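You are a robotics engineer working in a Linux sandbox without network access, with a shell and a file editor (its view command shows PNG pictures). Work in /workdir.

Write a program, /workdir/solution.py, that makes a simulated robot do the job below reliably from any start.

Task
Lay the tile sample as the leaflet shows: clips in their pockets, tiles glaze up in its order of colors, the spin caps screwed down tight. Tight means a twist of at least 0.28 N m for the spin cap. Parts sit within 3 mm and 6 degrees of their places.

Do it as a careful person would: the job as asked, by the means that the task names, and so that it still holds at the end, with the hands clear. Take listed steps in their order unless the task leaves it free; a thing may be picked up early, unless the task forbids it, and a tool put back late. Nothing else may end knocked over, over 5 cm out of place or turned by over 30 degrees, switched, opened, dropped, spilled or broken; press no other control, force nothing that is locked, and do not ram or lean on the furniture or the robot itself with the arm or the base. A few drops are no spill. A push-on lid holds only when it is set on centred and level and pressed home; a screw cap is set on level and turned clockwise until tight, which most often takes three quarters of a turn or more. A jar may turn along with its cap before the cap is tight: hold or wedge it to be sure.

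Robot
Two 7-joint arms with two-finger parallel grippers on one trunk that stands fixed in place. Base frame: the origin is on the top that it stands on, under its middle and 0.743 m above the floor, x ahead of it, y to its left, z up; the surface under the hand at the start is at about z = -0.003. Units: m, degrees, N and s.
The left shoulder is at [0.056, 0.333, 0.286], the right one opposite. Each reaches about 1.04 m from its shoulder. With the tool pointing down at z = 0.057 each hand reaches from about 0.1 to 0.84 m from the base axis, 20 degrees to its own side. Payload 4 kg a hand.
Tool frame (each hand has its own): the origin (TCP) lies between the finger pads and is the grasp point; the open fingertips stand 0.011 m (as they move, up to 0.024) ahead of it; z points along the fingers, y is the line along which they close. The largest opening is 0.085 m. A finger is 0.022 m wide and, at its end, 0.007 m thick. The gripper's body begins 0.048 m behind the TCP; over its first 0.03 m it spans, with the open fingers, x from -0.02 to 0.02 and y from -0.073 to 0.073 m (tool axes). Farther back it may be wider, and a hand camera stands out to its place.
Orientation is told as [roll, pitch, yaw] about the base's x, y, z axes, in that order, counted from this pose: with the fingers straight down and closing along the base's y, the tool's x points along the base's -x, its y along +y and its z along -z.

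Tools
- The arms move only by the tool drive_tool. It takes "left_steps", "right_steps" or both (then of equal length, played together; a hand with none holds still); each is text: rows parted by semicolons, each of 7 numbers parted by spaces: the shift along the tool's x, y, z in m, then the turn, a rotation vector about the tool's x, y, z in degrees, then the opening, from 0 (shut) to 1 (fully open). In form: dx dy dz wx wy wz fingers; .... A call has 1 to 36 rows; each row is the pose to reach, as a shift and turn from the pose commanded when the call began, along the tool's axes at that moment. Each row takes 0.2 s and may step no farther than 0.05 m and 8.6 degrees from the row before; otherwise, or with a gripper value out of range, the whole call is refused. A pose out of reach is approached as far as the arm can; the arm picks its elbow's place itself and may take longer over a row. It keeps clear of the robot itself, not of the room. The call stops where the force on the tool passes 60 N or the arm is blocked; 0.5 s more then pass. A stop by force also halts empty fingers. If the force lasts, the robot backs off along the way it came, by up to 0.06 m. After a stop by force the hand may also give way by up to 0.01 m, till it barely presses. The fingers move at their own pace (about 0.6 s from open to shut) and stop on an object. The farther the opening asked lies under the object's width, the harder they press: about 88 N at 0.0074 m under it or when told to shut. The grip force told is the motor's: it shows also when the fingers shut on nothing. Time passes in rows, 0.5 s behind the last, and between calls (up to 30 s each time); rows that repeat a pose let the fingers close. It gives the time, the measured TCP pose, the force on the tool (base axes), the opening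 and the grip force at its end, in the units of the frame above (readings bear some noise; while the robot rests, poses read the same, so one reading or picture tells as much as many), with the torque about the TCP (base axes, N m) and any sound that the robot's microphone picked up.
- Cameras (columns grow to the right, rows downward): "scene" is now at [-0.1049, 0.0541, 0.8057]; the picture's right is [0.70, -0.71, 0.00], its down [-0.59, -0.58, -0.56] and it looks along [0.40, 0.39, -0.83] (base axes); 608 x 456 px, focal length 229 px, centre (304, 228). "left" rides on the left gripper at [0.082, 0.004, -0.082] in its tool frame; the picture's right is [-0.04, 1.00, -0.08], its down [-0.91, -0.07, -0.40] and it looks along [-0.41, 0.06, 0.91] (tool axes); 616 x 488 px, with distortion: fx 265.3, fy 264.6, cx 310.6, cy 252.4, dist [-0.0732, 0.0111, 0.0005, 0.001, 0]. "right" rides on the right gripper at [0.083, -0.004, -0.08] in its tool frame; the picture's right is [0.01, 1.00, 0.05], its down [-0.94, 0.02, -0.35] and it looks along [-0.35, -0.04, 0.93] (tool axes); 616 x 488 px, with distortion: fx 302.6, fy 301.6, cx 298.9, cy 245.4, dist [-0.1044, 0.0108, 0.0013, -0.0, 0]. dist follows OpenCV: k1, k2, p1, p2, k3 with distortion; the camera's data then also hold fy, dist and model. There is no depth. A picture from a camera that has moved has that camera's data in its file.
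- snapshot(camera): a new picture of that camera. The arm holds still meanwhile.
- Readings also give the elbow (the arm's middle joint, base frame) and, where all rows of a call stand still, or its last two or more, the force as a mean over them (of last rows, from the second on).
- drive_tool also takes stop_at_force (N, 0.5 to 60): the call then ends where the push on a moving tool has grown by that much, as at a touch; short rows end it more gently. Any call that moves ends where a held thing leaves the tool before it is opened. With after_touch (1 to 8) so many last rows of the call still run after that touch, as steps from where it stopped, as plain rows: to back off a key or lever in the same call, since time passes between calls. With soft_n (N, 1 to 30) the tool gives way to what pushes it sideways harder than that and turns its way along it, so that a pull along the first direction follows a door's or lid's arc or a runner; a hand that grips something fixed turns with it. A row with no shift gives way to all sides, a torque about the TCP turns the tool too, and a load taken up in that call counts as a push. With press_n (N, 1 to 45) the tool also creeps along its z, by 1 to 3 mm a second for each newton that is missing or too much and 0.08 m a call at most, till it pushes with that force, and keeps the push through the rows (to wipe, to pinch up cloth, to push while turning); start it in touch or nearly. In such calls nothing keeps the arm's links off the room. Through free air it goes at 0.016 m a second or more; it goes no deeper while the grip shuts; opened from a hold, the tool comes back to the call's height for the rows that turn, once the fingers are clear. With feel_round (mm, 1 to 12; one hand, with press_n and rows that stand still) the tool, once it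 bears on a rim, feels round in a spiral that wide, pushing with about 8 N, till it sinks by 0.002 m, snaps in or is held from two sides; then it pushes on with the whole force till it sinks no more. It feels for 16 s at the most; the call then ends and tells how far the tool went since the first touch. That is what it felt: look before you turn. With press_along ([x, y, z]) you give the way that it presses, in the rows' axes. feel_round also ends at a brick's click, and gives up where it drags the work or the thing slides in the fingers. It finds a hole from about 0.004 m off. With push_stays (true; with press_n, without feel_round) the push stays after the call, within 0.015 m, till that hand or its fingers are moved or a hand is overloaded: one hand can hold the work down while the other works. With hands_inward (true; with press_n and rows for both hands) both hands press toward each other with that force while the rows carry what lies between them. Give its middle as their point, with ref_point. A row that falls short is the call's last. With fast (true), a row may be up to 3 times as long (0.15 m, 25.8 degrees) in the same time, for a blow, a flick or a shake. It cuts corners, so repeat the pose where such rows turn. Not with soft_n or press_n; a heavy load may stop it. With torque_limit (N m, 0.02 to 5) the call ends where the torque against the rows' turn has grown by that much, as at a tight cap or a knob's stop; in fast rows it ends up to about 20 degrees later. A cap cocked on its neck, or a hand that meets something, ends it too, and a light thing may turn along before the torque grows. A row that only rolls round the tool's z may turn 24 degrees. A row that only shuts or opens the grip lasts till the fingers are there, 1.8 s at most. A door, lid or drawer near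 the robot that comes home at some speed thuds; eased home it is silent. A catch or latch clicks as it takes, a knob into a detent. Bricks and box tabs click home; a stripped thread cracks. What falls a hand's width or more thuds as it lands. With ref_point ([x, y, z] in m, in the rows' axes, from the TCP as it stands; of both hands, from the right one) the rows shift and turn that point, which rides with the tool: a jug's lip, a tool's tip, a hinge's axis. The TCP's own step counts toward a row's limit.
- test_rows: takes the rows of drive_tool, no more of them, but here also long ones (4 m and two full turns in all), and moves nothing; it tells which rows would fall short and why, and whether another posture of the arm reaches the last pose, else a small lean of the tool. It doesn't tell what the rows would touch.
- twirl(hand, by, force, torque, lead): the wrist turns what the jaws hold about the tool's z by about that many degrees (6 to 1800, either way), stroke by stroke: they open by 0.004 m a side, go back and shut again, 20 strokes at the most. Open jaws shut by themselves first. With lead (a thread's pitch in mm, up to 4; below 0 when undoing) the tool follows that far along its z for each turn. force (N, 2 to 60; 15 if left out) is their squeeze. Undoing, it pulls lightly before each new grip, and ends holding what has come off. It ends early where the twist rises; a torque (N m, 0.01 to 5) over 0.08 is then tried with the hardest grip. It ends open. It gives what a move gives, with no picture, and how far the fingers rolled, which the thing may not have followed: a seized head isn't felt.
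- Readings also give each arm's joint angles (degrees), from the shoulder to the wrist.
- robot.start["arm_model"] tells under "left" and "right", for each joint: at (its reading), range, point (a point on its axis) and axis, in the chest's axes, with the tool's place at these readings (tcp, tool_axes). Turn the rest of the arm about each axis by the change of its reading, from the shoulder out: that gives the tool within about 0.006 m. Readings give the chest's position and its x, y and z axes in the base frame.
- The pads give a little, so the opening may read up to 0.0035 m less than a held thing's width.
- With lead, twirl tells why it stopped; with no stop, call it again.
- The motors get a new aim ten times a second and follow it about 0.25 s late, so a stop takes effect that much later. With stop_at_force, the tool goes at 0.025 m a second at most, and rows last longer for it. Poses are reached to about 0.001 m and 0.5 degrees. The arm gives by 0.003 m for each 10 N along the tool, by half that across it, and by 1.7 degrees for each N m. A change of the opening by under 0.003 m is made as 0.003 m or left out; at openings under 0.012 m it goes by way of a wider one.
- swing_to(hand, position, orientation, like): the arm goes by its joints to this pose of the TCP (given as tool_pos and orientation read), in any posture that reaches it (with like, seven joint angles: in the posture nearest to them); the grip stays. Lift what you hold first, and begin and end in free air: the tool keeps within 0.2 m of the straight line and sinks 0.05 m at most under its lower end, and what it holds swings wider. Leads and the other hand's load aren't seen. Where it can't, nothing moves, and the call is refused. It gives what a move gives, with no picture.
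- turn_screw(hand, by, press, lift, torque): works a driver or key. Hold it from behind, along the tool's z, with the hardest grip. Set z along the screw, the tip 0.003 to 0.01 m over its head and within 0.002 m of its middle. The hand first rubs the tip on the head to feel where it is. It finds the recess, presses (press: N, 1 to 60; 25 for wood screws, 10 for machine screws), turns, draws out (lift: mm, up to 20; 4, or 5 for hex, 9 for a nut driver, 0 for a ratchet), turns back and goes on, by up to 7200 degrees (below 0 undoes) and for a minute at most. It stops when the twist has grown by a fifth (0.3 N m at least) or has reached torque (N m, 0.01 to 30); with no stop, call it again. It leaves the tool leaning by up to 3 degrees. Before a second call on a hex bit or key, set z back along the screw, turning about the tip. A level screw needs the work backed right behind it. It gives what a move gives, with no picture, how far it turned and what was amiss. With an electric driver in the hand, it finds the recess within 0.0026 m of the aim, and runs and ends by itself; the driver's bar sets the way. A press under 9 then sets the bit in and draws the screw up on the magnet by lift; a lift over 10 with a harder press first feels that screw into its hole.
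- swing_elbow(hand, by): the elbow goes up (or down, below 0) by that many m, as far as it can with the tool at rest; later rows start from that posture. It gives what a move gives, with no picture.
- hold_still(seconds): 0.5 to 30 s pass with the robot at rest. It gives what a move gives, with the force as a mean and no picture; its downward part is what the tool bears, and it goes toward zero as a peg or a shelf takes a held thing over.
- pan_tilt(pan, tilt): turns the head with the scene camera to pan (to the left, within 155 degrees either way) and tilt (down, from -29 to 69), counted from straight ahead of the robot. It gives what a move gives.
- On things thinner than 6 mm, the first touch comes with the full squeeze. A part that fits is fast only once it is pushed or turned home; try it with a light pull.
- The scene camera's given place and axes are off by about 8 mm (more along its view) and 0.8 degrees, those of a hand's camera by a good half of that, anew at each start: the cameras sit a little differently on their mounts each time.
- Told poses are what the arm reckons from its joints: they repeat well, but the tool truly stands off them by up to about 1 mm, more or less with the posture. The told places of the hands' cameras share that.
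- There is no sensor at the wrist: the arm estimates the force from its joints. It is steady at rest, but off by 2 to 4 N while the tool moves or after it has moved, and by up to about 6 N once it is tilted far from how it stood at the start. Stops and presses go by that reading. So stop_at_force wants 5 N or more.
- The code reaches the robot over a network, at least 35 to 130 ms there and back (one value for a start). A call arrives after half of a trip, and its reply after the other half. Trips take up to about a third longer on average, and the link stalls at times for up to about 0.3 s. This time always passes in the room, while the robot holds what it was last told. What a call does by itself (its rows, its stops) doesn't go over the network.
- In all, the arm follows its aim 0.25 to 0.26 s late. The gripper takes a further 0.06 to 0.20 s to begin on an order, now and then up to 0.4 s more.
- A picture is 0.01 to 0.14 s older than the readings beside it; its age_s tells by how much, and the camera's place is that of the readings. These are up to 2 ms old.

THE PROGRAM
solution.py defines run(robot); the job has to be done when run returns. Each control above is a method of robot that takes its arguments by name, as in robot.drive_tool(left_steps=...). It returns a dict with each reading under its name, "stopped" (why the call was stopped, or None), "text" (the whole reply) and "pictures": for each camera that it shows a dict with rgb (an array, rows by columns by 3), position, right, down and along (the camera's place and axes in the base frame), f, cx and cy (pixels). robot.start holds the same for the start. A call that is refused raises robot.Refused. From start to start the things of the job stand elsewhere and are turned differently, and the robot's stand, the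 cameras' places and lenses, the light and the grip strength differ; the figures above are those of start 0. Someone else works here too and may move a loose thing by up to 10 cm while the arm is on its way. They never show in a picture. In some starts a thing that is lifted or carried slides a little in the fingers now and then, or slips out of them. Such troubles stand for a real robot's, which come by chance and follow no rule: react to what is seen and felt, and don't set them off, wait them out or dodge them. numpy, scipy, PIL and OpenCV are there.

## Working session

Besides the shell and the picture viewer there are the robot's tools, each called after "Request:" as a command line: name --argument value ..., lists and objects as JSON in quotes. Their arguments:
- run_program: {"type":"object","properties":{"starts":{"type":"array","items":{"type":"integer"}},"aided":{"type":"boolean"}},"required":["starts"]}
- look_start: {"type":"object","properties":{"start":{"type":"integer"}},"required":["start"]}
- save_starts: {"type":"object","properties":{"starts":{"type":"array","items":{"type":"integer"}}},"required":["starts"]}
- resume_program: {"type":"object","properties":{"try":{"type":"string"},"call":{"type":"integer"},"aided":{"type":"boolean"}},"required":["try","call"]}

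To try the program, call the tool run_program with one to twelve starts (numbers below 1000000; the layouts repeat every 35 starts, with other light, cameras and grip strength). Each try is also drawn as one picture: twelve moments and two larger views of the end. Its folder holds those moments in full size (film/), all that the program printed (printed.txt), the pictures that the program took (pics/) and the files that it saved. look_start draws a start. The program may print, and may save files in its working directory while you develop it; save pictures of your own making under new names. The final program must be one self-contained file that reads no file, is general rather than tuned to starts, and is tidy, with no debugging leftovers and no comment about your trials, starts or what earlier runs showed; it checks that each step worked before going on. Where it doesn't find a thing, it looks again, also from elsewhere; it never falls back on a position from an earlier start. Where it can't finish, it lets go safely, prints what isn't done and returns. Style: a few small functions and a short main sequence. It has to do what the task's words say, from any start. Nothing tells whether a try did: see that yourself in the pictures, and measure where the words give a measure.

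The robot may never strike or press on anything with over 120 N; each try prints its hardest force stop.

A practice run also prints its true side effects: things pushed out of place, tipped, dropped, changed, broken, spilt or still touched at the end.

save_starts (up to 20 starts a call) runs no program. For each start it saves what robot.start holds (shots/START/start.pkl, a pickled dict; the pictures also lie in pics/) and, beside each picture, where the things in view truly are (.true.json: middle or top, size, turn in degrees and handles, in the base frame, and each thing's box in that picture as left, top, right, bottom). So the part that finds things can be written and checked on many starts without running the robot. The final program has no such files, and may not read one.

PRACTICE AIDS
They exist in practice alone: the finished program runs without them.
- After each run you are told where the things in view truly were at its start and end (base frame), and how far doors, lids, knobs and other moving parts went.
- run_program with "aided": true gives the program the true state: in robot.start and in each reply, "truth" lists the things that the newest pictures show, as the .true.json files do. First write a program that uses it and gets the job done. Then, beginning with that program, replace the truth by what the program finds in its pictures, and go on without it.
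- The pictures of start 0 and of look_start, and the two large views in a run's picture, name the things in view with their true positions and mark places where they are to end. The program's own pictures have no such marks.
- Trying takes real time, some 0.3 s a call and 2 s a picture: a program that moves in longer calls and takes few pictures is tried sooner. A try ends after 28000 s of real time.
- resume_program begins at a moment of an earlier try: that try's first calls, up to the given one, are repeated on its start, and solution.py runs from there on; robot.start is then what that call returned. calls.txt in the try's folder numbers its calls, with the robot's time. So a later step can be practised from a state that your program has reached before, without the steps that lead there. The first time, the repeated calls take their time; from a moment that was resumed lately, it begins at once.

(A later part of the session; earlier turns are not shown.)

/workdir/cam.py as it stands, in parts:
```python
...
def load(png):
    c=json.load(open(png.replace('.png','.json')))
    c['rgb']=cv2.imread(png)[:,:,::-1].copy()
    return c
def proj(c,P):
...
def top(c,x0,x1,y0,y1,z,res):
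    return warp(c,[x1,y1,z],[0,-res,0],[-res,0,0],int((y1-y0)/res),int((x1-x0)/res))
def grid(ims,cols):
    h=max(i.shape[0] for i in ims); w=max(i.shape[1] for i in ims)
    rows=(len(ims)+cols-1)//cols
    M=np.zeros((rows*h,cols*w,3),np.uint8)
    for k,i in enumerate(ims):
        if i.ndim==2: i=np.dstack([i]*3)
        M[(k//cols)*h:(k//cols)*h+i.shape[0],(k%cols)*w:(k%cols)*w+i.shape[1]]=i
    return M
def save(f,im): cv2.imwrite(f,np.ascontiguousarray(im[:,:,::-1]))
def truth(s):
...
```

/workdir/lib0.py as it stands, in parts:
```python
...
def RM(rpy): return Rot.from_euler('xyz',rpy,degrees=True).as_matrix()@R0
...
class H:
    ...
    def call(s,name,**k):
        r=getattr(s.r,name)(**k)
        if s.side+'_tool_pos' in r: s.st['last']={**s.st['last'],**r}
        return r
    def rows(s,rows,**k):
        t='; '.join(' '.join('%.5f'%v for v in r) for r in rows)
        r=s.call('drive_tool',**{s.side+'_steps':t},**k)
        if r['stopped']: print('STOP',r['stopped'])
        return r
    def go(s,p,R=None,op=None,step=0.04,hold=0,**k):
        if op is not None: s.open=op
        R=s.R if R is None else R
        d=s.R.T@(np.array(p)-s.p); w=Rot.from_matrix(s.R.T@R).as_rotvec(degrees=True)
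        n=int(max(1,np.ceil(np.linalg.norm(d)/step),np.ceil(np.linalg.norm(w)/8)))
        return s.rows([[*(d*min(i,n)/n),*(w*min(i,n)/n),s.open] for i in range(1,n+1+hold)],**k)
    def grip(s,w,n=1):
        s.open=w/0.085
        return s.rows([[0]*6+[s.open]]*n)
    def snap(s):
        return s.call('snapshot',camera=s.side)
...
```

Request:
run_program --starts '[1]' --aided true

```text
start 1: the program ran to its end; ended at 211 s after 165 calls; force stops 0; side effects: none; picture: runs/005_start1/film.png
truly, at the start (base frame, m): green sample tile middle [0.384, 0.255, -0.003], turned 86.0 degrees; white sample tile middle [0.452, 0.252, -0.003], turned -93.0 degrees; orange sample tile middle [0.309, 0.288, -0.003], turned -103.0 degrees; blue sample tile middle [0.063, 0.171, -0.003], turned 5.0 degrees; leveling clip middle [0.171, 0.028, 0.015], turned -64.0 degrees; leveling clip middle [0.26, -0.115, 0.015], turned -64.0 degrees; leveling clip middle [0.286, -0.211, 0.015], turned 90.0 degrees; spin cap middle [0.374, -0.107, 0.005], turned 172.0 degrees; spin cap middle [0.446, -0.138, 0.005], turned 150.0 degrees; spin cap middle [0.146, -0.188, 0.005], turned -119.0 degrees; gooseneck spout middle [0.455, -0.361, 0.099], turned -180.0 degrees; tile leaflet middle [0.61, 0.041, 0.132], turned -90.0 degrees; soap pump middle [0.352, -0.394, 0.037], turned -160.0 degrees; blue valve cartridge middle [0.29, -0.416, 0.031], turned -90.0 degrees; red valve cartridge middle [0.23, -0.417, 0.031], turned -90.0 degrees
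truly, at the end (base frame, m): green sample tile middle [0.384, 0.255, -0.003], turned 86.0 degrees; white sample tile middle [0.452, 0.252, -0.003], turned -93.0 degrees; orange sample tile middle [0.309, 0.288, -0.003], turned -103.0 degrees; blue sample tile middle [0.063, 0.171, -0.003], turned 5.0 degrees; leveling clip middle [0.171, 0.028, 0.015], turned -64.0 degrees; leveling clip middle [0.26, -0.115, 0.015], turned -64.0 degrees; leveling clip middle [0.286, -0.211, 0.015], turned 90.0 degrees; spin cap middle [0.374, -0.107, 0.005], turned 172.0 degrees; spin cap middle [0.446, -0.138, 0.005], turned 150.0 degrees; spin cap middle [0.146, -0.188, 0.005], turned -119.0 degrees; gooseneck spout middle [0.455, -0.361, 0.099], turned -180.0 degrees; soap pump middle [0.352, -0.394, 0.037], turned -160.0 degrees; blue valve cartridge middle [0.29, -0.416, 0.031], turned -90.0 degrees; red valve cartridge middle [0.23, -0.417, 0.031], turned -90.0 degrees; bonnet nut middle [0.292, -0.526, 0.0], turned -61.0 degrees
99 0.0295 0.0807] [0.2, 0.3, 0.1] F [0.0, -0.1, 1.2] T [-0.09, 0.25, -0.16] w 0.0 41.5 [3.2, 64.2, -79.8, 108.1, 67.3, 73.4, 74.3]
STOP stopped in row 18 (left hand): the force on the tool changed by as much as was asked; the commanded pose now lies on the row's line, as far along as the tool got
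touch 164.4 [0.3502 0.0297 0.03  ] [-0.2, -0.2, -0.4] F [0.0, 0.1, 1.9] T [-0.04, 0.12, -0.25] w 0.0 41.5 [4.6, 67.9, -74.3, 110.7, 73.9, 68.3, 71.2]
rest 165.9 [0.3505 0.0297 0.03  ] [-0.2, -0.3, -0.4] F [0.4, -0.4, 1.5] T [0.01, 0.1, -0.26] w 0.0 41.7 [4.6, 67.9, -74.3, 110.7, 73.9, 68.3, 71.2]
STOP stopped in row 15 (left hand): the force on the tool changed by as much as was asked; the commanded pose now lies on the row's line, as far along as the tool got
touch 171.5 [ 0.35   -0.0582  0.0335] [-0.1, -0.1, 0.2] F [-0.9, 0.3, 1.4] T [-0.15, 0.01, 0.03] w 0.0 41.9 [16.4, 69.8, -72.9, 96.8, 71.1, 71.5, 72.7]
rest 173.1 [ 0.3501 -0.0583  0.0335] [-0.1, -0.2, 0.2] F [-0.7, 0.4, 1.1] T [-0.17, -0.01, 0.02] w 0.0 42.0 [16.4, 69.8, -72.9, 96.8, 71.2, 71.5, 72.7]
STOP stopped in row 25 (left hand): the force on the tool changed by as much as was asked; the commanded pose now lies on the row's line, as far along as the tool got
touch 181.4 [0.2    0.1005 0.0152] [0.3, 0.1, -0.2] F [-0.2, 1.1, 0.9] T [0.06, 0.16, -0.17] w 0.0 41.8 [13.4, 62.6, -71.9, 137.9, 82.6, 58.3, 35.4]
rest 182.9 [0.2002 0.1003 0.0152] [0.3, 0.1, -0.2] F [0.1, 0.7, 0.7] T [0.1, 0.19, -0.17] w 0.0 41.7 [13.4, 62.6, -71.9, 137.9, 82.6, 58.3, 35.5]
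STOP stopped in row 14 (left hand): the force on the tool changed by as much as was asked; the commanded pose now lies on the row's line, as far along as the tool got
touch 0.025 189.1 [0.2007 0.0993 0.0152] [0.1, 0.0, -0.2] F [0.8, 0.2, 1.2] T [0.12, 0.19, -0.17] w 0.0248 0.0 [13.6, 62.2, -71.5, 138.0, 82.9, 57.7, 35.4]
STOP stopped in row 16 (left hand): the force on the tool changed by as much as was asked; the commanded pose now lies on the row's line, as far along as the tool got
touch 0.05 195.6 [0.2009 0.1    0.0123] [-0.1, 0.3, 0.2] F [-0.2, 0.6, 1.4] T [-0.01, 0.15, -0.18] w 0.0501 0.0 [13.4, 62.1, -70.5, 138.1, 83.5, 56.7, 35.1]
STOP stopped in row 27 (left hand): the force on the tool changed by as much as was asked; the commanded pose now lies on the row's line, as far along as the tool got
touch 0.085 204.6 [0.2004 0.0997 0.0025] [0.0, -0.2, 0.2] F [0.4, 0.9, 2.4] T [-0.19, 0.18, -0.22] w 0.0852 0.9 [15.1, 62.9, -68.2, 138.5, 86.4, 56.1, 32.6]
```

```bash
cd /workdir; head -1 runs/005_start1/printed.txt; grep touch runs/005_start1/printed.txt | head -6| cut -c1-100; ls runs/005_start1; cat > t3.py <<'E'
from cam import *
V=pickle.load(open('runs/005_start1/views.pkl','rb'))
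ims=[top(V[i],0.20,0.50,-0.09,0.15,0.007,0.0004) for i in(1,5,19)]
save('v/a.png',grid(ims,3))
for v in V[:36:4]:
    R=v['R'];print((R.T@(v['position']-v['p'])).round(4),(R.T@v['along']).round(4),(R.T@v['right']).round(4))
E
python3 t3.py
```

```text
dict_keys([])
touch 60.8 [0.3498 0.0302 0.0309] [-0.2, -0.2, 0.0] F [-0.1, -1.0, 3.0] T [0.18, -0.02, 0.11] w 0.0 
touch 68.0 [ 0.3499 -0.0582  0.0341] [-0.2, -0.3, 0.1] F [-0.1, 1.5, 1.2] T [-0.25, 0.02, 0.2] w 0.0
touch 77.5 [0.1995 0.1    0.0158] [-0.1, 0.2, 0.0] F [-1.4, -0.1, 3.0] T [-0.06, -0.21, 0.07] w 0.0 
touch 0.025 85.1 [0.1997 0.1    0.0158] [0.0, -0.3, 0.0] F [-1.2, 1.0, 2.0] T [-0.08, -0.19, 0.12] w
touch 0.05 91.9 [0.2003 0.1001 0.0127] [-0.1, 0.1, 0.0] F [-0.5, -1.9, 2.7] T [0.2, -0.28, 0.2] w 0.
touch 0.085 100.8 [0.2008 0.0997 0.0029] [0.0, 0.0, -0.1] F [-2.2, 0.3, 1.8] T [-0.08, -0.22, 0.01] 
calls.txt
film
film.png
pics
printed.txt
solution.py
views.pkl
[ 0.0802 -0.0069 -0.0753] [-0.4694 -0.015   0.8828] [0.0223 0.9993 0.0289]
[ 0.0799 -0.0066 -0.0752] [-0.4701 -0.0175  0.8825] [0.0234 0.9992 0.0323]
[ 0.0803 -0.007  -0.0752] [-0.4707 -0.0147  0.8821] [0.0241 0.9992 0.0296]
[ 0.0801 -0.0066 -0.0749] [-0.4695 -0.0148  0.8827] [0.0229 0.9994 0.029 ]
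[ 0.0801 -0.0066 -0.075 ] [-0.4695 -0.0149  0.8827] [0.0228 0.9994 0.029 ]
[ 0.0831 -0.0034 -0.0784] [-0.3718  0.0381  0.9274] [-0.0106  0.999  -0.0454]
[ 0.083  -0.0031 -0.0783] [-0.3744  0.0378  0.9265] [-0.0114  0.9988 -0.0454]
[ 0.0829 -0.0032 -0.0784] [-0.3721  0.0392  0.9274] [-0.0115  0.9989 -0.0468]
[ 0.0829 -0.0031 -0.0782] [-0.373   0.0384  0.9271] [-0.01    0.9989 -0.0454]
```

View /workdir/v/a.png

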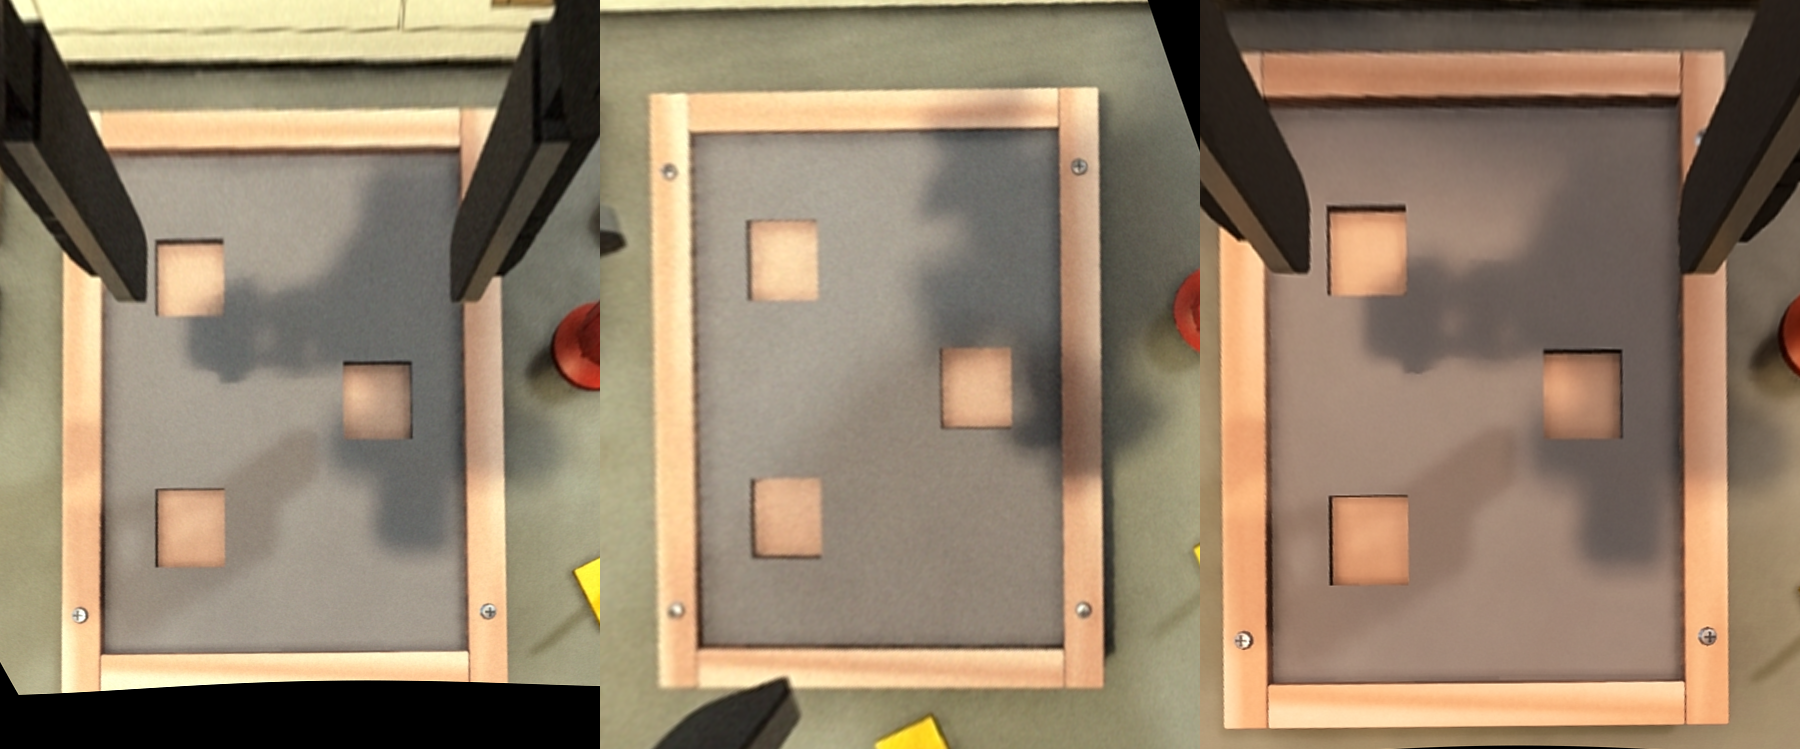

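```bash
cd /workdir; cat > fit0.py <<'E'
from cam import *
from scipy.spatial.transform import Rotation as Rot
from scipy.optimize import least_squares
from scipy.ndimage import map_coordinates, gaussian_filter1d
import sys
np.set_printoptions(suppress=True,precision=3,linewidth=160)
def corr(c,o):
    A=np.array([c['right'],c['down'],c['along']]).T
    A=Rot.from_matrix(A).as_matrix()
    d=dict(c); d['position']=c['position']+A@o[:3]
    A=A@Rot.from_rotvec(o[3:]).as_matrix()
    d['right'],d['down'],d['along']=A.T
    return d
def model(D):
    a,b,w,h,p,q,px,py,d=D
    E=[]  # points, outward normal (away from wood), kind
    def rect(cx,cy,hx,hy,z,sg,kind,n):
        for ax in(0,1):
            for s in(-1,1):
                for t in np.linspace(-.8,.8,n):
                    P=[cx+s*hx,cy+t*hy,z] if ax==0 else [cx+t*hx,cy+s*hy,z]
                    N=[s*sg,0,0] if ax==0 else [0,s*sg,0]
                    E.append(P+N+[kind])
    rect(0,0,a,b,h,-1,0,16); rect(0,0,a+w,b+w,h,1,1,16)
    for cx,cy in((p,q),(0,-q),(-p,q)):
        rect(cx,cy,px,py,0,1,2,6); rect(cx,cy,px,py,-d,1,3,6)
    return np.array(E,float)
def world(B,E):
    R=Rot.from_rotvec([0,0,B[3]]).as_matrix()
    return E[:,:3]@R.T+B[:3],E[:,3:6]@R.T
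def hits(c,P,N,kind,reach):
    face=((c['position']-P)*N).sum(1)
    ok=np.where(kind<=1,face<0,np.where(kind==2,face>0,face<0))
    T=np.cross(N,[0,0,1]); u=proj(c,P); t=proj(c,P+T*1e-3)-u; n=np.stack([t[:,1],-t[:,0]],1); n/=np.linalg.norm(n,axis=1)[:,None]
    n*=np.sign(((proj(c,P+N*1e-3)-u)*n).sum(1))[:,None]
    ok&=(u[:,0]>5)&(u[:,0]<610)&(u[:,1]>5)&(u[:,1]<482)
    s=np.arange(-reach,reach+.01,.25)
    U=np.nan_to_num(u[:,None]+s[None,:,None]*n[:,None])
    im=cv2.GaussianBlur(c['rgb'].astype(np.float32),(0,0),0.7)
    f=im[...,0] if reach<4 else (im[...,0]-im[...,2])*1.5
    pr=map_coordinates(f,[U[...,1],U[...,0]],order=1,mode='nearest')
    g=-gaussian_filter1d(pr,2,axis=1,order=1)*4
    k=g[:,1:-1].argmax(1)+1; i=np.arange(len(k))
    den=g[i,k-1]-2*g[i,k]+g[i,k+1]
    off=s[k]+0.25*0.5*(g[i,k-1]-g[i,k+1])/np.minimum(den,-1e-6)
    dark=map_coordinates(im.max(2),[U[...,1],U[...,0]],order=1,mode='nearest')
    ok&=(g[i,k]>10)&(k>1)&(k<len(s)-2)&((dark.min(1)>55)|(kind==3))
    return np.where(ok)[0],(u+off[:,None]*n)[ok],n[ok]
V=pickle.load(open('runs/005_start1/views.pkl','rb'))
for side,z0 in(('right',-0.008),('left',0.008)):
    W=[v for v in V if v['side']==side][:13]
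    x=np.r_[0.345,0.038,0.007,0.01, 0,0,z0,0,0,0, .1075,.0775,.0165,.0033,.0535,.04,.0168,.0148,.0025,0,0]
    x0=x.copy()
    for it,reach in enumerate((20,14,8,5,3,3,2.5,2.5)):
        def cams(x):
            C=[corr(v,x[4:10]) for v in W]
            for c in C: c['cx']+=x[19]*1000; c['cy']+=x[20]*1000
            return C
        E=model(x[10:19]); P,N=world(x[:4],E)
        Hs=[hits(c,P,N,E[:,6],reach) for c in cams(x)]
        def res(x,split=False):
            P,N=world(x[:4],model(x[10:19]))
            r=[((proj(c,P[i])-u)*n).sum(1) for c,(i,u,n) in zip(cams(x),Hs)]
            return r if split else np.concatenate(r+[(x-x0)[10:]*(1e5 if it<3 else 100)])
        x=least_squares(res,x,loss='cauchy',f_scale=reach/6,x_scale=1e-3).x
    print(side,x[:4]*1000,'off',x[4:10]*1000,'\n dims',x[10:]*1000)
    print([(len(r),round(float(np.median(abs(r))),2)) for r in res(x,True)])
    for c,(i,u,n) in zip(cams(x),Hs):
        E=model(x[10:19])
        b=least_squares(lambda b:((proj(c,world(b,E)[0][i])-u)*n).sum(1),x[:4],loss='cauchy',f_scale=.4,x_scale=1e-3)
        print((b.x-x[:4])*1000,np.median(abs(b.fun)).round(2))
E
python3 fit0.py
```

```text
right [341.417  39.591   6.036   7.287] off [  1.664  -1.779 -11.983 -15.61   -1.514   2.41 ] 
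 dims [108.619  77.513  16.036   3.756  54.848  40.832  16.682  14.698   1.983  -0.496  -0.968]
[(135, 0.16), (107, 0.13), (139, 0.38), (136, 0.14), (147, 0.2), (143, 0.24), (131, 0.13), (118, 0.3), (132, 0.15), (129, 0.21), (134, 0.24), (98, 0.13), (99, 0.13)]
[-0.149  0.004  0.012 -0.06 ] 0.13
[ 0.108  0.244 -0.239 -0.933] 0.16
[ 0.124  0.38   0.187 -0.261] 0.12
[-0.086  0.044  0.013 -0.024] 0.13
[ 0.109 -0.124 -0.022  0.935] 0.14
[ 0.17  -0.214  0.108  0.977] 0.15
[-0.128  0.065 -0.056  0.048] 0.1
[-0.022 -0.23  -0.277 -0.044] 0.12
[-0.09   0.096  0.091  0.64 ] 0.12
[ 0.032 -0.172  0.019 -1.161] 0.18
[ 0.21  -0.222  0.083 -0.644] 0.11
[ 0.002 -0.048 -0.023  0.496] 0.14
[ 0.122  0.249 -0.265 -0.631] 0.1
left [341.734  40.113   6.76    4.08 ] off [ 0.378  0.051  7.864  4.659 -5.072  2.147] 
 dims [108.866  77.855  15.72    3.752  54.836  40.829  16.691  14.699   1.87   -1.192  -2.228]
[(133, 0.18), (122, 0.33), (135, 0.16), (122, 0.34), (124, 0.35), (125, 0.26), (132, 0.22), (124, 0.15), (134, 0.27), (129, 0.26), (144, 0.32), (115, 0.77), (118, 0.19)]
[-0.03  -0.14   0.278  0.378] 0.15
[ 0.148 -0.231  0.132  0.089] 0.16
[ 0.186 -0.052  0.071 -0.172] 0.09
[ 0.387  0.017 -0.119 -0.371] 0.19
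[-0.428  0.203 -0.188 -1.104] 0.12
[-0.137  0.131 -0.428 -1.21 ] 0.12
[-0.323  0.082  0.152 -0.32 ] 0.12
[ 0.002 -0.018  0.073  0.54 ] 0.13
[-0.156 -0.306 -0.061 -0.075] 0.17
[0.033 0.095 0.108 0.226] 0.21
[-0.351 -0.35   0.551 -0.074] 0.14
[ 0.296  0.493 -0.783  0.77 ] 0.15
[-0.107  0.221 -0.302 -0.347] 0.19
```

```bash
cd /workdir; cat > t4.py <<'E'
from cam import *
import time
def template(yaw,s,res):
    n=int(0.17/res); g=np.mgrid[-n:n+1,-n:n+1]*-res
    c,sn=np.cos(yaw),np.sin(yaw); x=(c*g[0]+sn*g[1])/s; y=(-sn*g[0]+c*g[1])/s
    box=lambda cx,cy,a,b:np.clip(np.minimum(a-abs(x-cx),b-abs(y-cy))/res+.5,0,1)
    t=box(0,0,.1222,.0918)-box(0,0,.1064,.076)
    for cx,cy in((.0537,.04),(0,-.04),(-.0537,.04)): t+=box(cx,cy,.0164,.0144)
    m=box(0,0,.132,.102)
    return t.astype(np.float32),m.astype(np.float32)
def find(c):
    res=0.004
    im=top(c,0.0,0.7,-0.5,0.9,0.012,res).astype(np.float32)
    f=np.log(im[...,0]+10)*1.5-np.log(im[...,2]+10)
    f=f-cv2.morphologyEx(f,cv2.MORPH_OPEN,np.ones((11,11))); f=np.minimum(f,0.4)
    best=[]
    for yaw in np.radians(np.arange(-16,17,2)):
        for s in np.arange(0.88,1.13,0.03):
            t,m=template(yaw,s,res)
            r=np.nan_to_num(cv2.matchTemplate(f,t,cv2.TM_CCOEFF_NORMED,mask=(m>0.5).astype(np.float32)),posinf=0,neginf=0)
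            r[r>1]=0
            i,j=np.unravel_index(r.argmax(),r.shape); n=len(t)//2
            best.append((r[i,j],0.7-(i+n)*res,0.9-(j+n)*res,yaw,s))
    return max(best)
out={}
for s in range(35):
    b=find(load(f'shots/{s}/pics/000_scene.png')); out[s]=b
    sc=[t for t in truth(s) if 'sample' in t['name']][0]['size'][0]/0.15
    R=np.array([[np.cos(b[3]),-np.sin(b[3])],[np.sin(b[3]),np.cos(b[3])]])
    P=np.array([(.0537,.04),(0,-.04),(-.0537,.04),(.0806,0),(-.0269,0),(-.0806,0)])*sc@R.T+b[1:3]
    print(s,np.round([b[0],b[1],b[2],np.degrees(b[3]),b[4],sc],3).tolist(),'L',np.linalg.norm(P-[.06,.33],axis=1).round(3),'R',np.linalg.norm(P-[.06,-.33],axis=1).round(3))
pickle.dump(out,open('boards.pkl','wb'))
m=pickle.load(open('shots/0/start.pkl','rb'))['arm_model']['left']
p=np.array(m['point']+[m['tcp']]); print(np.linalg.norm(np.diff(p,axis=0),axis=1))
E
python3 t4.py
```

```text
0 [0.647, 0.272, 0.44, 6.0, 1.09, 1.08] L [0.309 0.227 0.21  0.321 0.212 0.161] R [0.861 0.759 0.821 0.834 0.789 0.771]
1 [0.921, 0.344, 0.028, 0.0, 1.03, 1.02] L [0.428 0.445 0.348 0.475 0.396 0.363] R [0.523 0.426 0.46  0.512 0.44  0.411]
2 [0.837, 0.368, 0.02, -4.0, 0.94, 0.933] L [0.454 0.462 0.375 0.496 0.418 0.384] R [0.527 0.437 0.47  0.515 0.451 0.425]
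3 [0.868, 0.308, 0.384, 6.0, 1.03, 1.047] L [0.316 0.253 0.208 0.338 0.226 0.17 ] R [0.818 0.718 0.773 0.795 0.744 0.724]
4 [0.89, 0.324, 0.06, 2.0, 1.06, 1.04] L [0.391 0.409 0.31  0.438 0.359 0.327] R [0.538 0.438 0.477 0.525 0.455 0.427]
5 [0.886, 0.388, 0.092, -6.0, 1.0, 1.0] L [0.436 0.427 0.339 0.477 0.382 0.338] R [0.597 0.501 0.544 0.581 0.521 0.497]
6 [0.915, 0.332, -0.008, -6.0, 0.97, 0.94] L [0.447 0.461 0.372 0.49  0.416 0.384] R [0.481 0.391 0.429 0.468 0.408 0.384]
7 [0.876, 0.368, 0.036, -6.0, 0.91, 0.92] L [0.446 0.449 0.364 0.487 0.406 0.37 ] R [0.537 0.448 0.485 0.524 0.465 0.441]
8 [0.93, 0.268, 0.016, 2.0, 0.97, 0.98] L [0.376 0.411 0.317 0.423 0.364 0.342] R [0.466 0.371 0.413 0.452 0.39  0.367]
9 [0.813, 0.316, 0.356, 2.0, 1.0, 1.02] L [0.317 0.258 0.21  0.339 0.23  0.175] R [0.792 0.695 0.752 0.767 0.722 0.705]
10 [0.857, 0.34, 0.096, 6.0, 0.94, 0.94] L [0.378 0.393 0.303 0.421 0.348 0.317] R [0.571 0.481 0.511 0.561 0.494 0.465]
11 [0.862, 0.356, 0.36, 0.0, 0.94, 0.927] L [0.352 0.296 0.255 0.372 0.273 0.223] R [0.805 0.717 0.768 0.783 0.741 0.725]
12 [0.861, 0.356, 0.028, -2.0, 1.0, 1.007] L [0.439 0.452 0.356 0.485 0.404 0.368] R [0.53  0.433 0.468 0.518 0.449 0.42 ]
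13 [0.85, 0.336, 0.028, -6.0, 0.97, 0.987] L [0.427 0.436 0.343 0.472 0.39  0.354] R [0.514 0.419 0.463 0.498 0.439 0.416]
14 [0.881, 0.336, 0.264, -2.0, 1.0, 1.02] L [0.333 0.295 0.224 0.365 0.257 0.204] R [0.715 0.618 0.675 0.691 0.645 0.628]
15 [0.908, 0.364, 0.296, 0.0, 1.0, 0.973] L [0.356 0.313 0.252 0.384 0.28  0.228] R [0.754 0.661 0.711 0.734 0.685 0.665]
16 [0.887, 0.352, 0.34, -4.0, 0.97, 0.973] L [0.35  0.291 0.248 0.37  0.266 0.214] R [0.786 0.694 0.753 0.761 0.723 0.708]
17 [0.857, 0.372, 0.252, -2.0, 1.03, 1.0] L [0.369 0.332 0.262 0.401 0.295 0.243] R [0.721 0.625 0.676 0.7   0.649 0.629]
18 [0.863, 0.368, 0.048, 0.0, 0.94, 0.927] L [0.434 0.443 0.356 0.475 0.4   0.366] R [0.548 0.459 0.489 0.538 0.472 0.444]
19 [0.89, 0.332, 0.128, 4.0, 0.94, 0.933] L [0.358 0.364 0.276 0.399 0.32  0.286] R [0.592 0.502 0.538 0.579 0.519 0.494]
20 [0.883, 0.4, 0.344, -6.0, 1.06, 1.033] L [0.403 0.337 0.295 0.423 0.313 0.258] R [0.814 0.716 0.777 0.788 0.745 0.73 ]
21 [0.882, 0.34, 0.356, 0.0, 1.06, 1.04] L [0.343 0.28  0.234 0.365 0.253 0.198] R [0.801 0.703 0.761 0.777 0.731 0.713]
22 [0.793, 0.352, 0.052, 0.0, 1.0, 1.0] L [0.42  0.432 0.337 0.465 0.384 0.349] R [0.546 0.45  0.485 0.534 0.465 0.437]
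23 [0.894, 0.36, 0.064, 6.0, 1.03, 1.02] L [0.413 0.432 0.334 0.46  0.383 0.351] R [0.563 0.466 0.492 0.555 0.477 0.443]
24 [0.903, 0.308, 0.016, 0.0, 0.94, 0.947] L [0.407 0.43  0.339 0.451 0.385 0.358] R [0.486 0.396 0.432 0.474 0.411 0.386]
25 [0.796, 0.308, 0.376, 2.0, 0.94, 0.967] L [0.311 0.249 0.212 0.329 0.227 0.176] R [0.804 0.712 0.768 0.78  0.739 0.724]
26 [0.87, 0.308, 0.128, 2.0, 0.97, 0.94] L [0.339 0.346 0.257 0.38  0.301 0.268] R [0.579 0.489 0.531 0.563 0.508 0.487]
27 [0.886, 0.356, 0.048, -2.0, 0.94, 0.94] L [0.426 0.435 0.346 0.468 0.39  0.356] R [0.541 0.45  0.485 0.528 0.466 0.44 ]
28 [0.845, 0.312, 0.104, -2.0, 0.97, 0.96] L [0.359 0.364 0.274 0.401 0.319 0.284] R [0.561 0.468 0.515 0.543 0.49  0.47 ]
29 [0.884, 0.288, 0.108, 4.0, 1.06, 1.053] L [0.332 0.351 0.25  0.38  0.3   0.269] R [0.56  0.458 0.505 0.543 0.48  0.455]
30 [0.797, 0.336, 0.416, -4.0, 0.94, 0.953] L [0.351 0.278 0.261 0.362 0.265 0.219] R [0.847 0.759 0.82  0.82  0.789 0.777]
31 [0.777, 0.368, 0.248, -4.0, 1.0, 0.98] L [0.366 0.328 0.261 0.397 0.293 0.242] R [0.713 0.619 0.672 0.691 0.645 0.627]
32 [0.891, 0.372, 0.312, -6.0, 0.94, 0.933] L [0.366 0.313 0.267 0.388 0.287 0.237] R [0.767 0.679 0.734 0.743 0.706 0.692]
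33 [0.819, 0.336, 0.384, 2.0, 1.03, 1.013] L [0.343 0.278 0.239 0.362 0.254 0.201] R [0.825 0.728 0.784 0.801 0.755 0.737]
34 [0.841, 0.328, 0.332, 0.0, 1.0, 1.02] L [0.326 0.271 0.217 0.35  0.241 0.186] R [0.773 0.677 0.734 0.749 0.704 0.688]
[0.12841051 0.21050936 0.2104828  0.20851194 0.10591983 0.1674003
 0.14210004]
```

```bash
cd /workdir; cat > e1.py <<'E'
def err(h,p,R):
    return (np.array(p)-h.p), Rot.from_matrix(R@h.R.T).as_rotvec(degrees=True)
def run(robot):
    np.set_printoptions(suppress=True,precision=2)
    st={'last':robot.start}
    L=H(robot,'left',st); R=H(robot,'right',st)
    out=[]
    def shot(h,tag):
        h.call('hold_still',seconds=0.5)
        r=h.snap(); c=r['pictures'][h.side]; c['p']=h.p; c['R']=h.R; c['side']=h.side; c['tag']=tag; c['w']=h.g('width'); out.append(c); print(tag,h.p*1000,h.g('width'),h.g('finger_force'),h.g('force'))
    def pe(h,p,Q,tag):
        e=err(h,p,Q); print(tag,e[0]*1000,e[1],h.g('force'))
    L.go([0.35,0.5,0.28])
    for p,y in(([0.35,0.03,0.1],0),([0.30,0.06,0.08],20)):
        Q=RM([0,0,y]); R.go(p,Q); pe(R,p,Q,'go')
        for i in range(5): R.call('hold_still',seconds=0.5); pe(R,p,Q,' hold')
    for p,y in(([0.35,0.03,0.1],0),([0.30,0.06,0.08],20)):
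        Q=RM([0,0,y]); R.go(p,Q); pe(R,p,Q,'go')
        for i in range(6): R.go(p,Q); pe(R,p,Q,' again')
    p=R.p;Q=R.R
    for i in range(6): R.rows([[0.0002,0,0,0,0,0,1]]); pe(R,p,Q,' step+')
    for i in range(6): R.rows([[-0.0002,0,0,0,0,0,1]]); pe(R,p,Q,' step-')
    for i in range(4): R.rows([[0,0,0.002,0,0,0,1]]); pe(R,p,Q,' down')
    for i in range(4): R.rows([[0,0,-0.002,0,0,0,1]]); pe(R,p,Q,' up')
    Q=RM([0,0,-64])
    R.go([0.26,-0.115,0.1],Q,op=0.3); shot(R,'clip above')
    R.go([0.26,-0.115,0.042],Q,step=0.01); shot(R,'clip open')
    R.grip(0); shot(R,'clip shut')
    R.go([0.26,-0.115,0.1],Q,step=0.01); shot(R,'clip lifted')
    Q=RM([0,0,0.4]); R.go([0.3417,-0.0012,0.062],Q); shot(R,'clip hover')
    R.go([0.3417,-0.0012,0.05],Q,step=0.001,stop_at_force=6); shot(R,'clip touch')
    R.grip(0.02); shot(R,'clip free')
    R.go([0.3417,-0.0012,0.12],Q,step=0.01); shot(R,'clip after')
    R.go([0.374,-0.107,0.08],Q,op=0.6); shot(R,'cap above')
    R.go([0.374,-0.107,0.028],Q,step=0.01); R.grip(0.02); shot(R,'cap shut')
    R.go([0.374,-0.107,0.1],Q,step=0.01); R.go([0.3417,-0.0012,0.093],Q); shot(R,'cap hover')
    R.go([0.374,-0.107,0.1],Q);R.go([0.374,-0.107,0.028],Q,step=0.01); R.grip(0.05); R.go([0.374,-0.107,0.2]);R.go([0.3,-0.25,0.3])
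    Q=RM([0,0,-94]); L.go([0.384,0.255,0.09],Q,op=0.064/0.085); shot(L,'tile above')
    L.go([0.384,0.255,0.0185],Q,step=0.01); shot(L,'tile open'); L.grip(0.046); shot(L,'tile shut')
    L.go([0.384,0.255,0.1],Q,step=0.01); shot(L,'tile lifted')
    Q=RM([0,0,-89.75]); L.go([0.424,0.0404,0.1],Q); L.go([0.424,0.0404,0.042],Q,step=0.01); shot(L,'tile hover')
    L.go([0.424,0.0404,0.028],Q,step=0.001,stop_at_force=6); shot(L,'tile touch')
    L.grip(0.06); L.go([0.424,0.0404,0.1],Q,step=0.01); shot(L,'tile after')
    pickle.dump(out,open('views.pkl','wb'))
E
cat lib0.py e1.py > solution.py
```

```text
(no output)
```

Request:
run_program --starts '[1]' --aided true

```text
start 1: the program ran to its end; ended at 119 s after 110 calls; force stops 0; side effects: none; picture: runs/006_start1/film.png
truly, at the start (base frame, m): green sample tile middle [0.384, 0.255, -0.003], turned 86.0 degrees; white sample tile middle [0.452, 0.252, -0.003], turned -93.0 degrees; orange sample tile middle [0.309, 0.288, -0.003], turned -103.0 degrees; blue sample tile middle [0.063, 0.171, -0.003], turned 5.0 degrees; leveling clip middle [0.171, 0.028, 0.015], turned -64.0 degrees; leveling clip middle [0.26, -0.115, 0.015], turned -64.0 degrees; leveling clip middle [0.286, -0.211, 0.015], turned 90.0 degrees; spin cap middle [0.374, -0.107, 0.005], turned 172.0 degrees; spin cap middle [0.446, -0.138, 0.005], turned 150.0 degrees; spin cap middle [0.146, -0.188, 0.005], turned -119.0 degrees; gooseneck spout middle [0.455, -0.361, 0.099], turned -180.0 degrees; tile leaflet middle [0.61, 0.041, 0.132], turned -90.0 degrees; soap pump middle [0.352, -0.394, 0.037], turned -160.0 degrees; blue valve cartridge middle [0.29, -0.416, 0.031], turned -90.0 degrees; red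 valve cartridge middle [0.23, -0.417, 0.031], turned -90.0 degrees
truly, at the end (base frame, m): green sample tile middle [0.384, 0.255, -0.003], turned 86.0 degrees; white sample tile middle [0.452, 0.252, -0.003], turned -93.0 degrees; orange sample tile middle [0.309, 0.288, -0.003], turned -103.0 degrees; blue sample tile middle [0.063, 0.171, -0.003], turned 5.0 degrees; leveling clip middle [0.171, 0.028, 0.015], turned -64.0 degrees; leveling clip middle [0.342, 0.0, 0.03], turned 1.0 degrees; leveling clip middle [0.286, -0.211, 0.015], turned 90.0 degrees; spin cap middle [0.376, -0.107, 0.005], turned 172.0 degrees; spin cap middle [0.446, -0.138, 0.005], turned 150.0 degrees; spin cap middle [0.146, -0.188, 0.005], turned -119.0 degrees; tile leaflet middle [0.61, 0.041, 0.132], turned -90.0 degrees; gooseneck spout middle [0.455, -0.361, 0.099], turned -180.0 degrees; soap pump middle [0.352, -0.394, 0.037], turned -160.0 degrees; blue valve cartridge middle [0.29, -0.416, 0.031], turned -90.0 degrees; red valve cartridge middle [0.23, -0.417, 0.031], turned -90.0 degrees; bonnet nut middle [0.292, -0.526, 0.0], turned -61.0 degrees
.7] [0. 0. 0.] [0.9, 0.7, 0.3]
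 step+ [ 0.  -0.1 -0.1] [0. 0. 0.] [0.9, 0.7, 0.3]
 step+ [ 0.  -0.1  0. ] [0. 0. 0.] [0.9, 0.7, 0.3]
 step+ [ 0.  -0.1  0. ] [0. 0. 0.] [1.0, 0.7, 0.3]
 step+ [ 1.  -0.1 -0.2] [0. 0. 0.] [1.2, 0.2, 0.5]
 step+ [ 0.9 -0.2 -0.3] [0. 0. 0.] [1.3, 0.1, 0.5]
 step+ [ 0.9 -0.2 -0.2] [0. 0. 0.] [1.3, 0.2, 0.5]
 step- [ 0.9 -0.2 -0.2] [0. 0. 0.] [1.3, 0.2, 0.5]
 step- [ 0.9 -0.2 -0.2] [0. 0. 0.] [1.3, 0.2, 0.5]
 step- [ 0.9 -0.2 -0.2] [0. 0. 0.] [1.3, 0.2, 0.5]
 step- [ 0.9 -0.2 -0.2] [0. 0. 0.] [1.3, 0.2, 0.5]
 step- [-0.1 -0.2  0.1] [0. 0. 0.] [0.5, -0.3, 0.6]
 step- [ 0.  -0.2  0.1] [0. 0. 0.] [0.5, -0.2, 0.5]
 down [ 0.1 -0.2  2.3] [ 0.03 -0.09 -0.  ] [0.2, -0.6, 1.5]
 down [-0.1 -0.5  4.8] [ 0.03 -0.09 -0.  ] [-0.5, 0.3, 2.2]
 down [-0.1 -0.3  5.7] [0. 0. 0.] [-0.3, 0.1, 2.4]
 down [ 0.  -0.4  8.2] [ 0.03 -0.09 -0.  ] [-0.1, 0.5, 2.8]
 up [ 0.  -0.1  6.3] [-0.09 -0.03 -0.  ] [0.1, 0.1, 2.0]
 up [-0.2 -0.4  4.1] [-0.09 -0.03 -0.  ] [-0.2, 0.0, 0.7]
 up [-0.2 -0.2  2. ] [0. 0. 0.] [-0.3, -0.8, 0.7]
 up [-0.1 -0.6 -0.1] [0. 0. 0.] [-0.4, -1.1, 0.9]
clip above [ 260.5 -115.1   99.2] 0.0256 0.0 [0.3, 0.7, 0.3]
clip open [ 260.  -115.2   42.2] 0.0256 0.2 [-0.2, 0.7, 2.0]
clip shut [ 260.  -115.3   42.1] 0.0032 53.2 [-0.1, 0.7, 2.0]
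clip lifted [ 259.9 -115.3   99.9] 0.0029 52.2 [-0.2, 0.2, 0.2]
clip hover [341.9  -1.   62.1] 0.0029 52.5 [-1.8, -0.3, 0.7]
STOP stopped in row 10 (right hand): the force on the tool changed by as much as was asked; the commanded pose now lies on the row's line, as far along as the tool got
clip touch [341.9  -0.4  57.2] 0.0029 52.7 [-2.2, -0.1, 1.1]
clip free [341.9  -0.3  57.2] 0.02 0.1 [-2.2, -0.1, 1.0]
clip after [341.3  -1.6 119.7] 0.02 0.0 [0.6, -0.1, 0.4]
cap above [ 374.  -106.2   80.4] 0.0508 0.2 [-1.0, 0.5, 0.4]
cap shut [ 374.7 -106.8   28.1] 0.0279 56.7 [-2.3, -0.6, 0.8]
cap hover [341.8  -1.8  92.8] 0.0279 56.9 [-0.8, 0.3, 1.0]
tile above [383.1 255.9  91.2] 0.0644 0.1 [0.4, 0.5, 0.2]
tile open [382.5 255.5  46.6] 0.0644 0.0 [0.1, 0.4, 0.8]
tile shut [382.5 255.5  46.6] 0.0464 0.1 [0.1, 0.6, 0.9]
tile lifted [383.7 254.5  99.7] 0.0464 0.0 [0.5, 0.4, -0.5]
tile hover [424.4  40.9  42.1] 0.0464 0.1 [0.4, 0.7, 1.0]
STOP stopped in row 15 (left hand): the force on the tool changed by as much as was asked; the commanded pose now lies on the row's line, as far along as the tool got
tile touch [424.3  40.6  30.9] 0.0464 0.0 [-0.4, 0.7, 1.1]
tile after [423.5  40.4  99.8] 0.0605 0.0 [0.6, 1.1, -0.3]
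```

```bash
cd /workdir; head -27 runs/006_start1/printed.txt; tail -28 runs/006_start1/calls.txt | head -12; cat > t3.py <<'E'
from cam import *
V=pickle.load(open('runs/006_start1/views.pkl','rb'))
print([v['tag'] for v in V])
save('v/a.png',grid([V[i]['rgb'] for i in(1,3,5,7,9,10,11,13,16)],3))
E
python3 t3.py
```

```text
go [-0.5  0.3 -0.2] [-0.1  0.   0.1] [-0.2, -0.7, 0.1]
 hold [-0.5  0.3 -0.1] [0. 0. 0.] [-0.3, -0.8, 0.1]
 hold [-0.5  0.3 -0.1] [0. 0. 0.] [-0.3, -0.8, 0.1]
 hold [-0.5  0.3 -0.1] [0. 0. 0.] [-0.3, -0.8, 0.0]
 hold [-0.5  0.3 -0.1] [0. 0. 0.] [-0.2, -0.7, 0.1]
 hold [-0.5  0.3 -0.1] [0. 0. 0.] [-0.3, -0.8, 0.1]
go [ 0.7  0.3 -0.1] [-0.03  0.09 -0.2 ] [-0.5, -1.1, 0.1]
 hold [ 0.5  0.4 -0.2] [-0.09 -0.03 -0.1 ] [-0.4, -1.2, 0.1]
 hold [ 0.5  0.4 -0.2] [-0.09 -0.03 -0.1 ] [-0.4, -1.2, 0.2]
 hold [ 0.5  0.4 -0.2] [-0.09 -0.03 -0.1 ] [-0.4, -1.2, 0.2]
 hold [ 0.5  0.4 -0.2] [-0.09 -0.03 -0.1 ] [-0.4, -1.2, 0.2]
 hold [ 0.5  0.4 -0.2] [-0.09 -0.03 -0.1 ] [-0.4, -1.2, 0.1]
go [ 0.9 -0.2  0.6] [-0.1 -0.  -0.2] [-1.6, -0.4, 0.1]
 again [ 0.  -0.7 -0.4] [0.4 0.1 0.3] [-2.1, 0.6, -0.7]
 again [-0.3 -0.2  0.1] [ 0.   0.  -0.2] [-1.2, 1.1, -1.0]
 again [ 0.7 -0.2  0.3] [0.  0.  0.4] [-0.2, 1.8, -0.9]
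 again [-0.3  0.9  0.4] [ 0.   0.  -0.2] [-1.0, 0.8, -1.1]
 again [-0.4 -0.5 -0.6] [-0.   0.1 -0.2] [-0.5, 0.6, -1.2]
 again [0.5 0.2 0.6] [0.  0.  0.3] [0.3, 0.3, -1.0]
go [-0.6  0.3 -1.6] [ 0.   0.  -0.1] [0.0, 0.0, -0.3]
 again [-0.2  0.1  0.1] [ 0.   0.  -0.1] [0.6, 0.9, 0.5]
 again [-0.3  0.1  0.1] [ 0.03 -0.09 -0.1 ] [0.7, 0.9, 0.5]
 again [-0.3  0.1  0.1] [ 0.   0.  -0.1] [0.6, 0.8, 0.5]
 again [ 0.4 -0.5  0.5] [0.  0.  0.5] [1.0, -0.2, 0.7]
 again [ 0.  -0.3  0.3] [0. 0. 0.] [0.9, 0.1, 0.8]
 again [ 0.   0.9 -0.7] [0. 0. 0.] [0.9, 0.7, 0.3]
 step+ [ 0.  -0.1 -0.1] [0. 0. 0.] [0.9, 0.7, 0.3]
83 84.0 s drive_tool
84 86.9 s drive_tool
85 88.6 s drive_tool
86 90.2 s drive_tool
87 91.8 s drive_tool
88 95.7 s drive_tool
89 96.7 s hold_still
90 96.8 s snapshot
91 98.5 s drive_tool
92 99.6 s hold_still
93 99.6 s snapshot
94 101.3 s drive_tool
['clip above', 'clip open', 'clip shut', 'clip lifted', 'clip hover', 'clip touch', 'clip free', 'clip after', 'cap above', 'cap shut', 'cap hover', 'tile above', 'tile open', 'tile shut', 'tile lifted', 'tile hover', 'tile touch', 'tile after']
```

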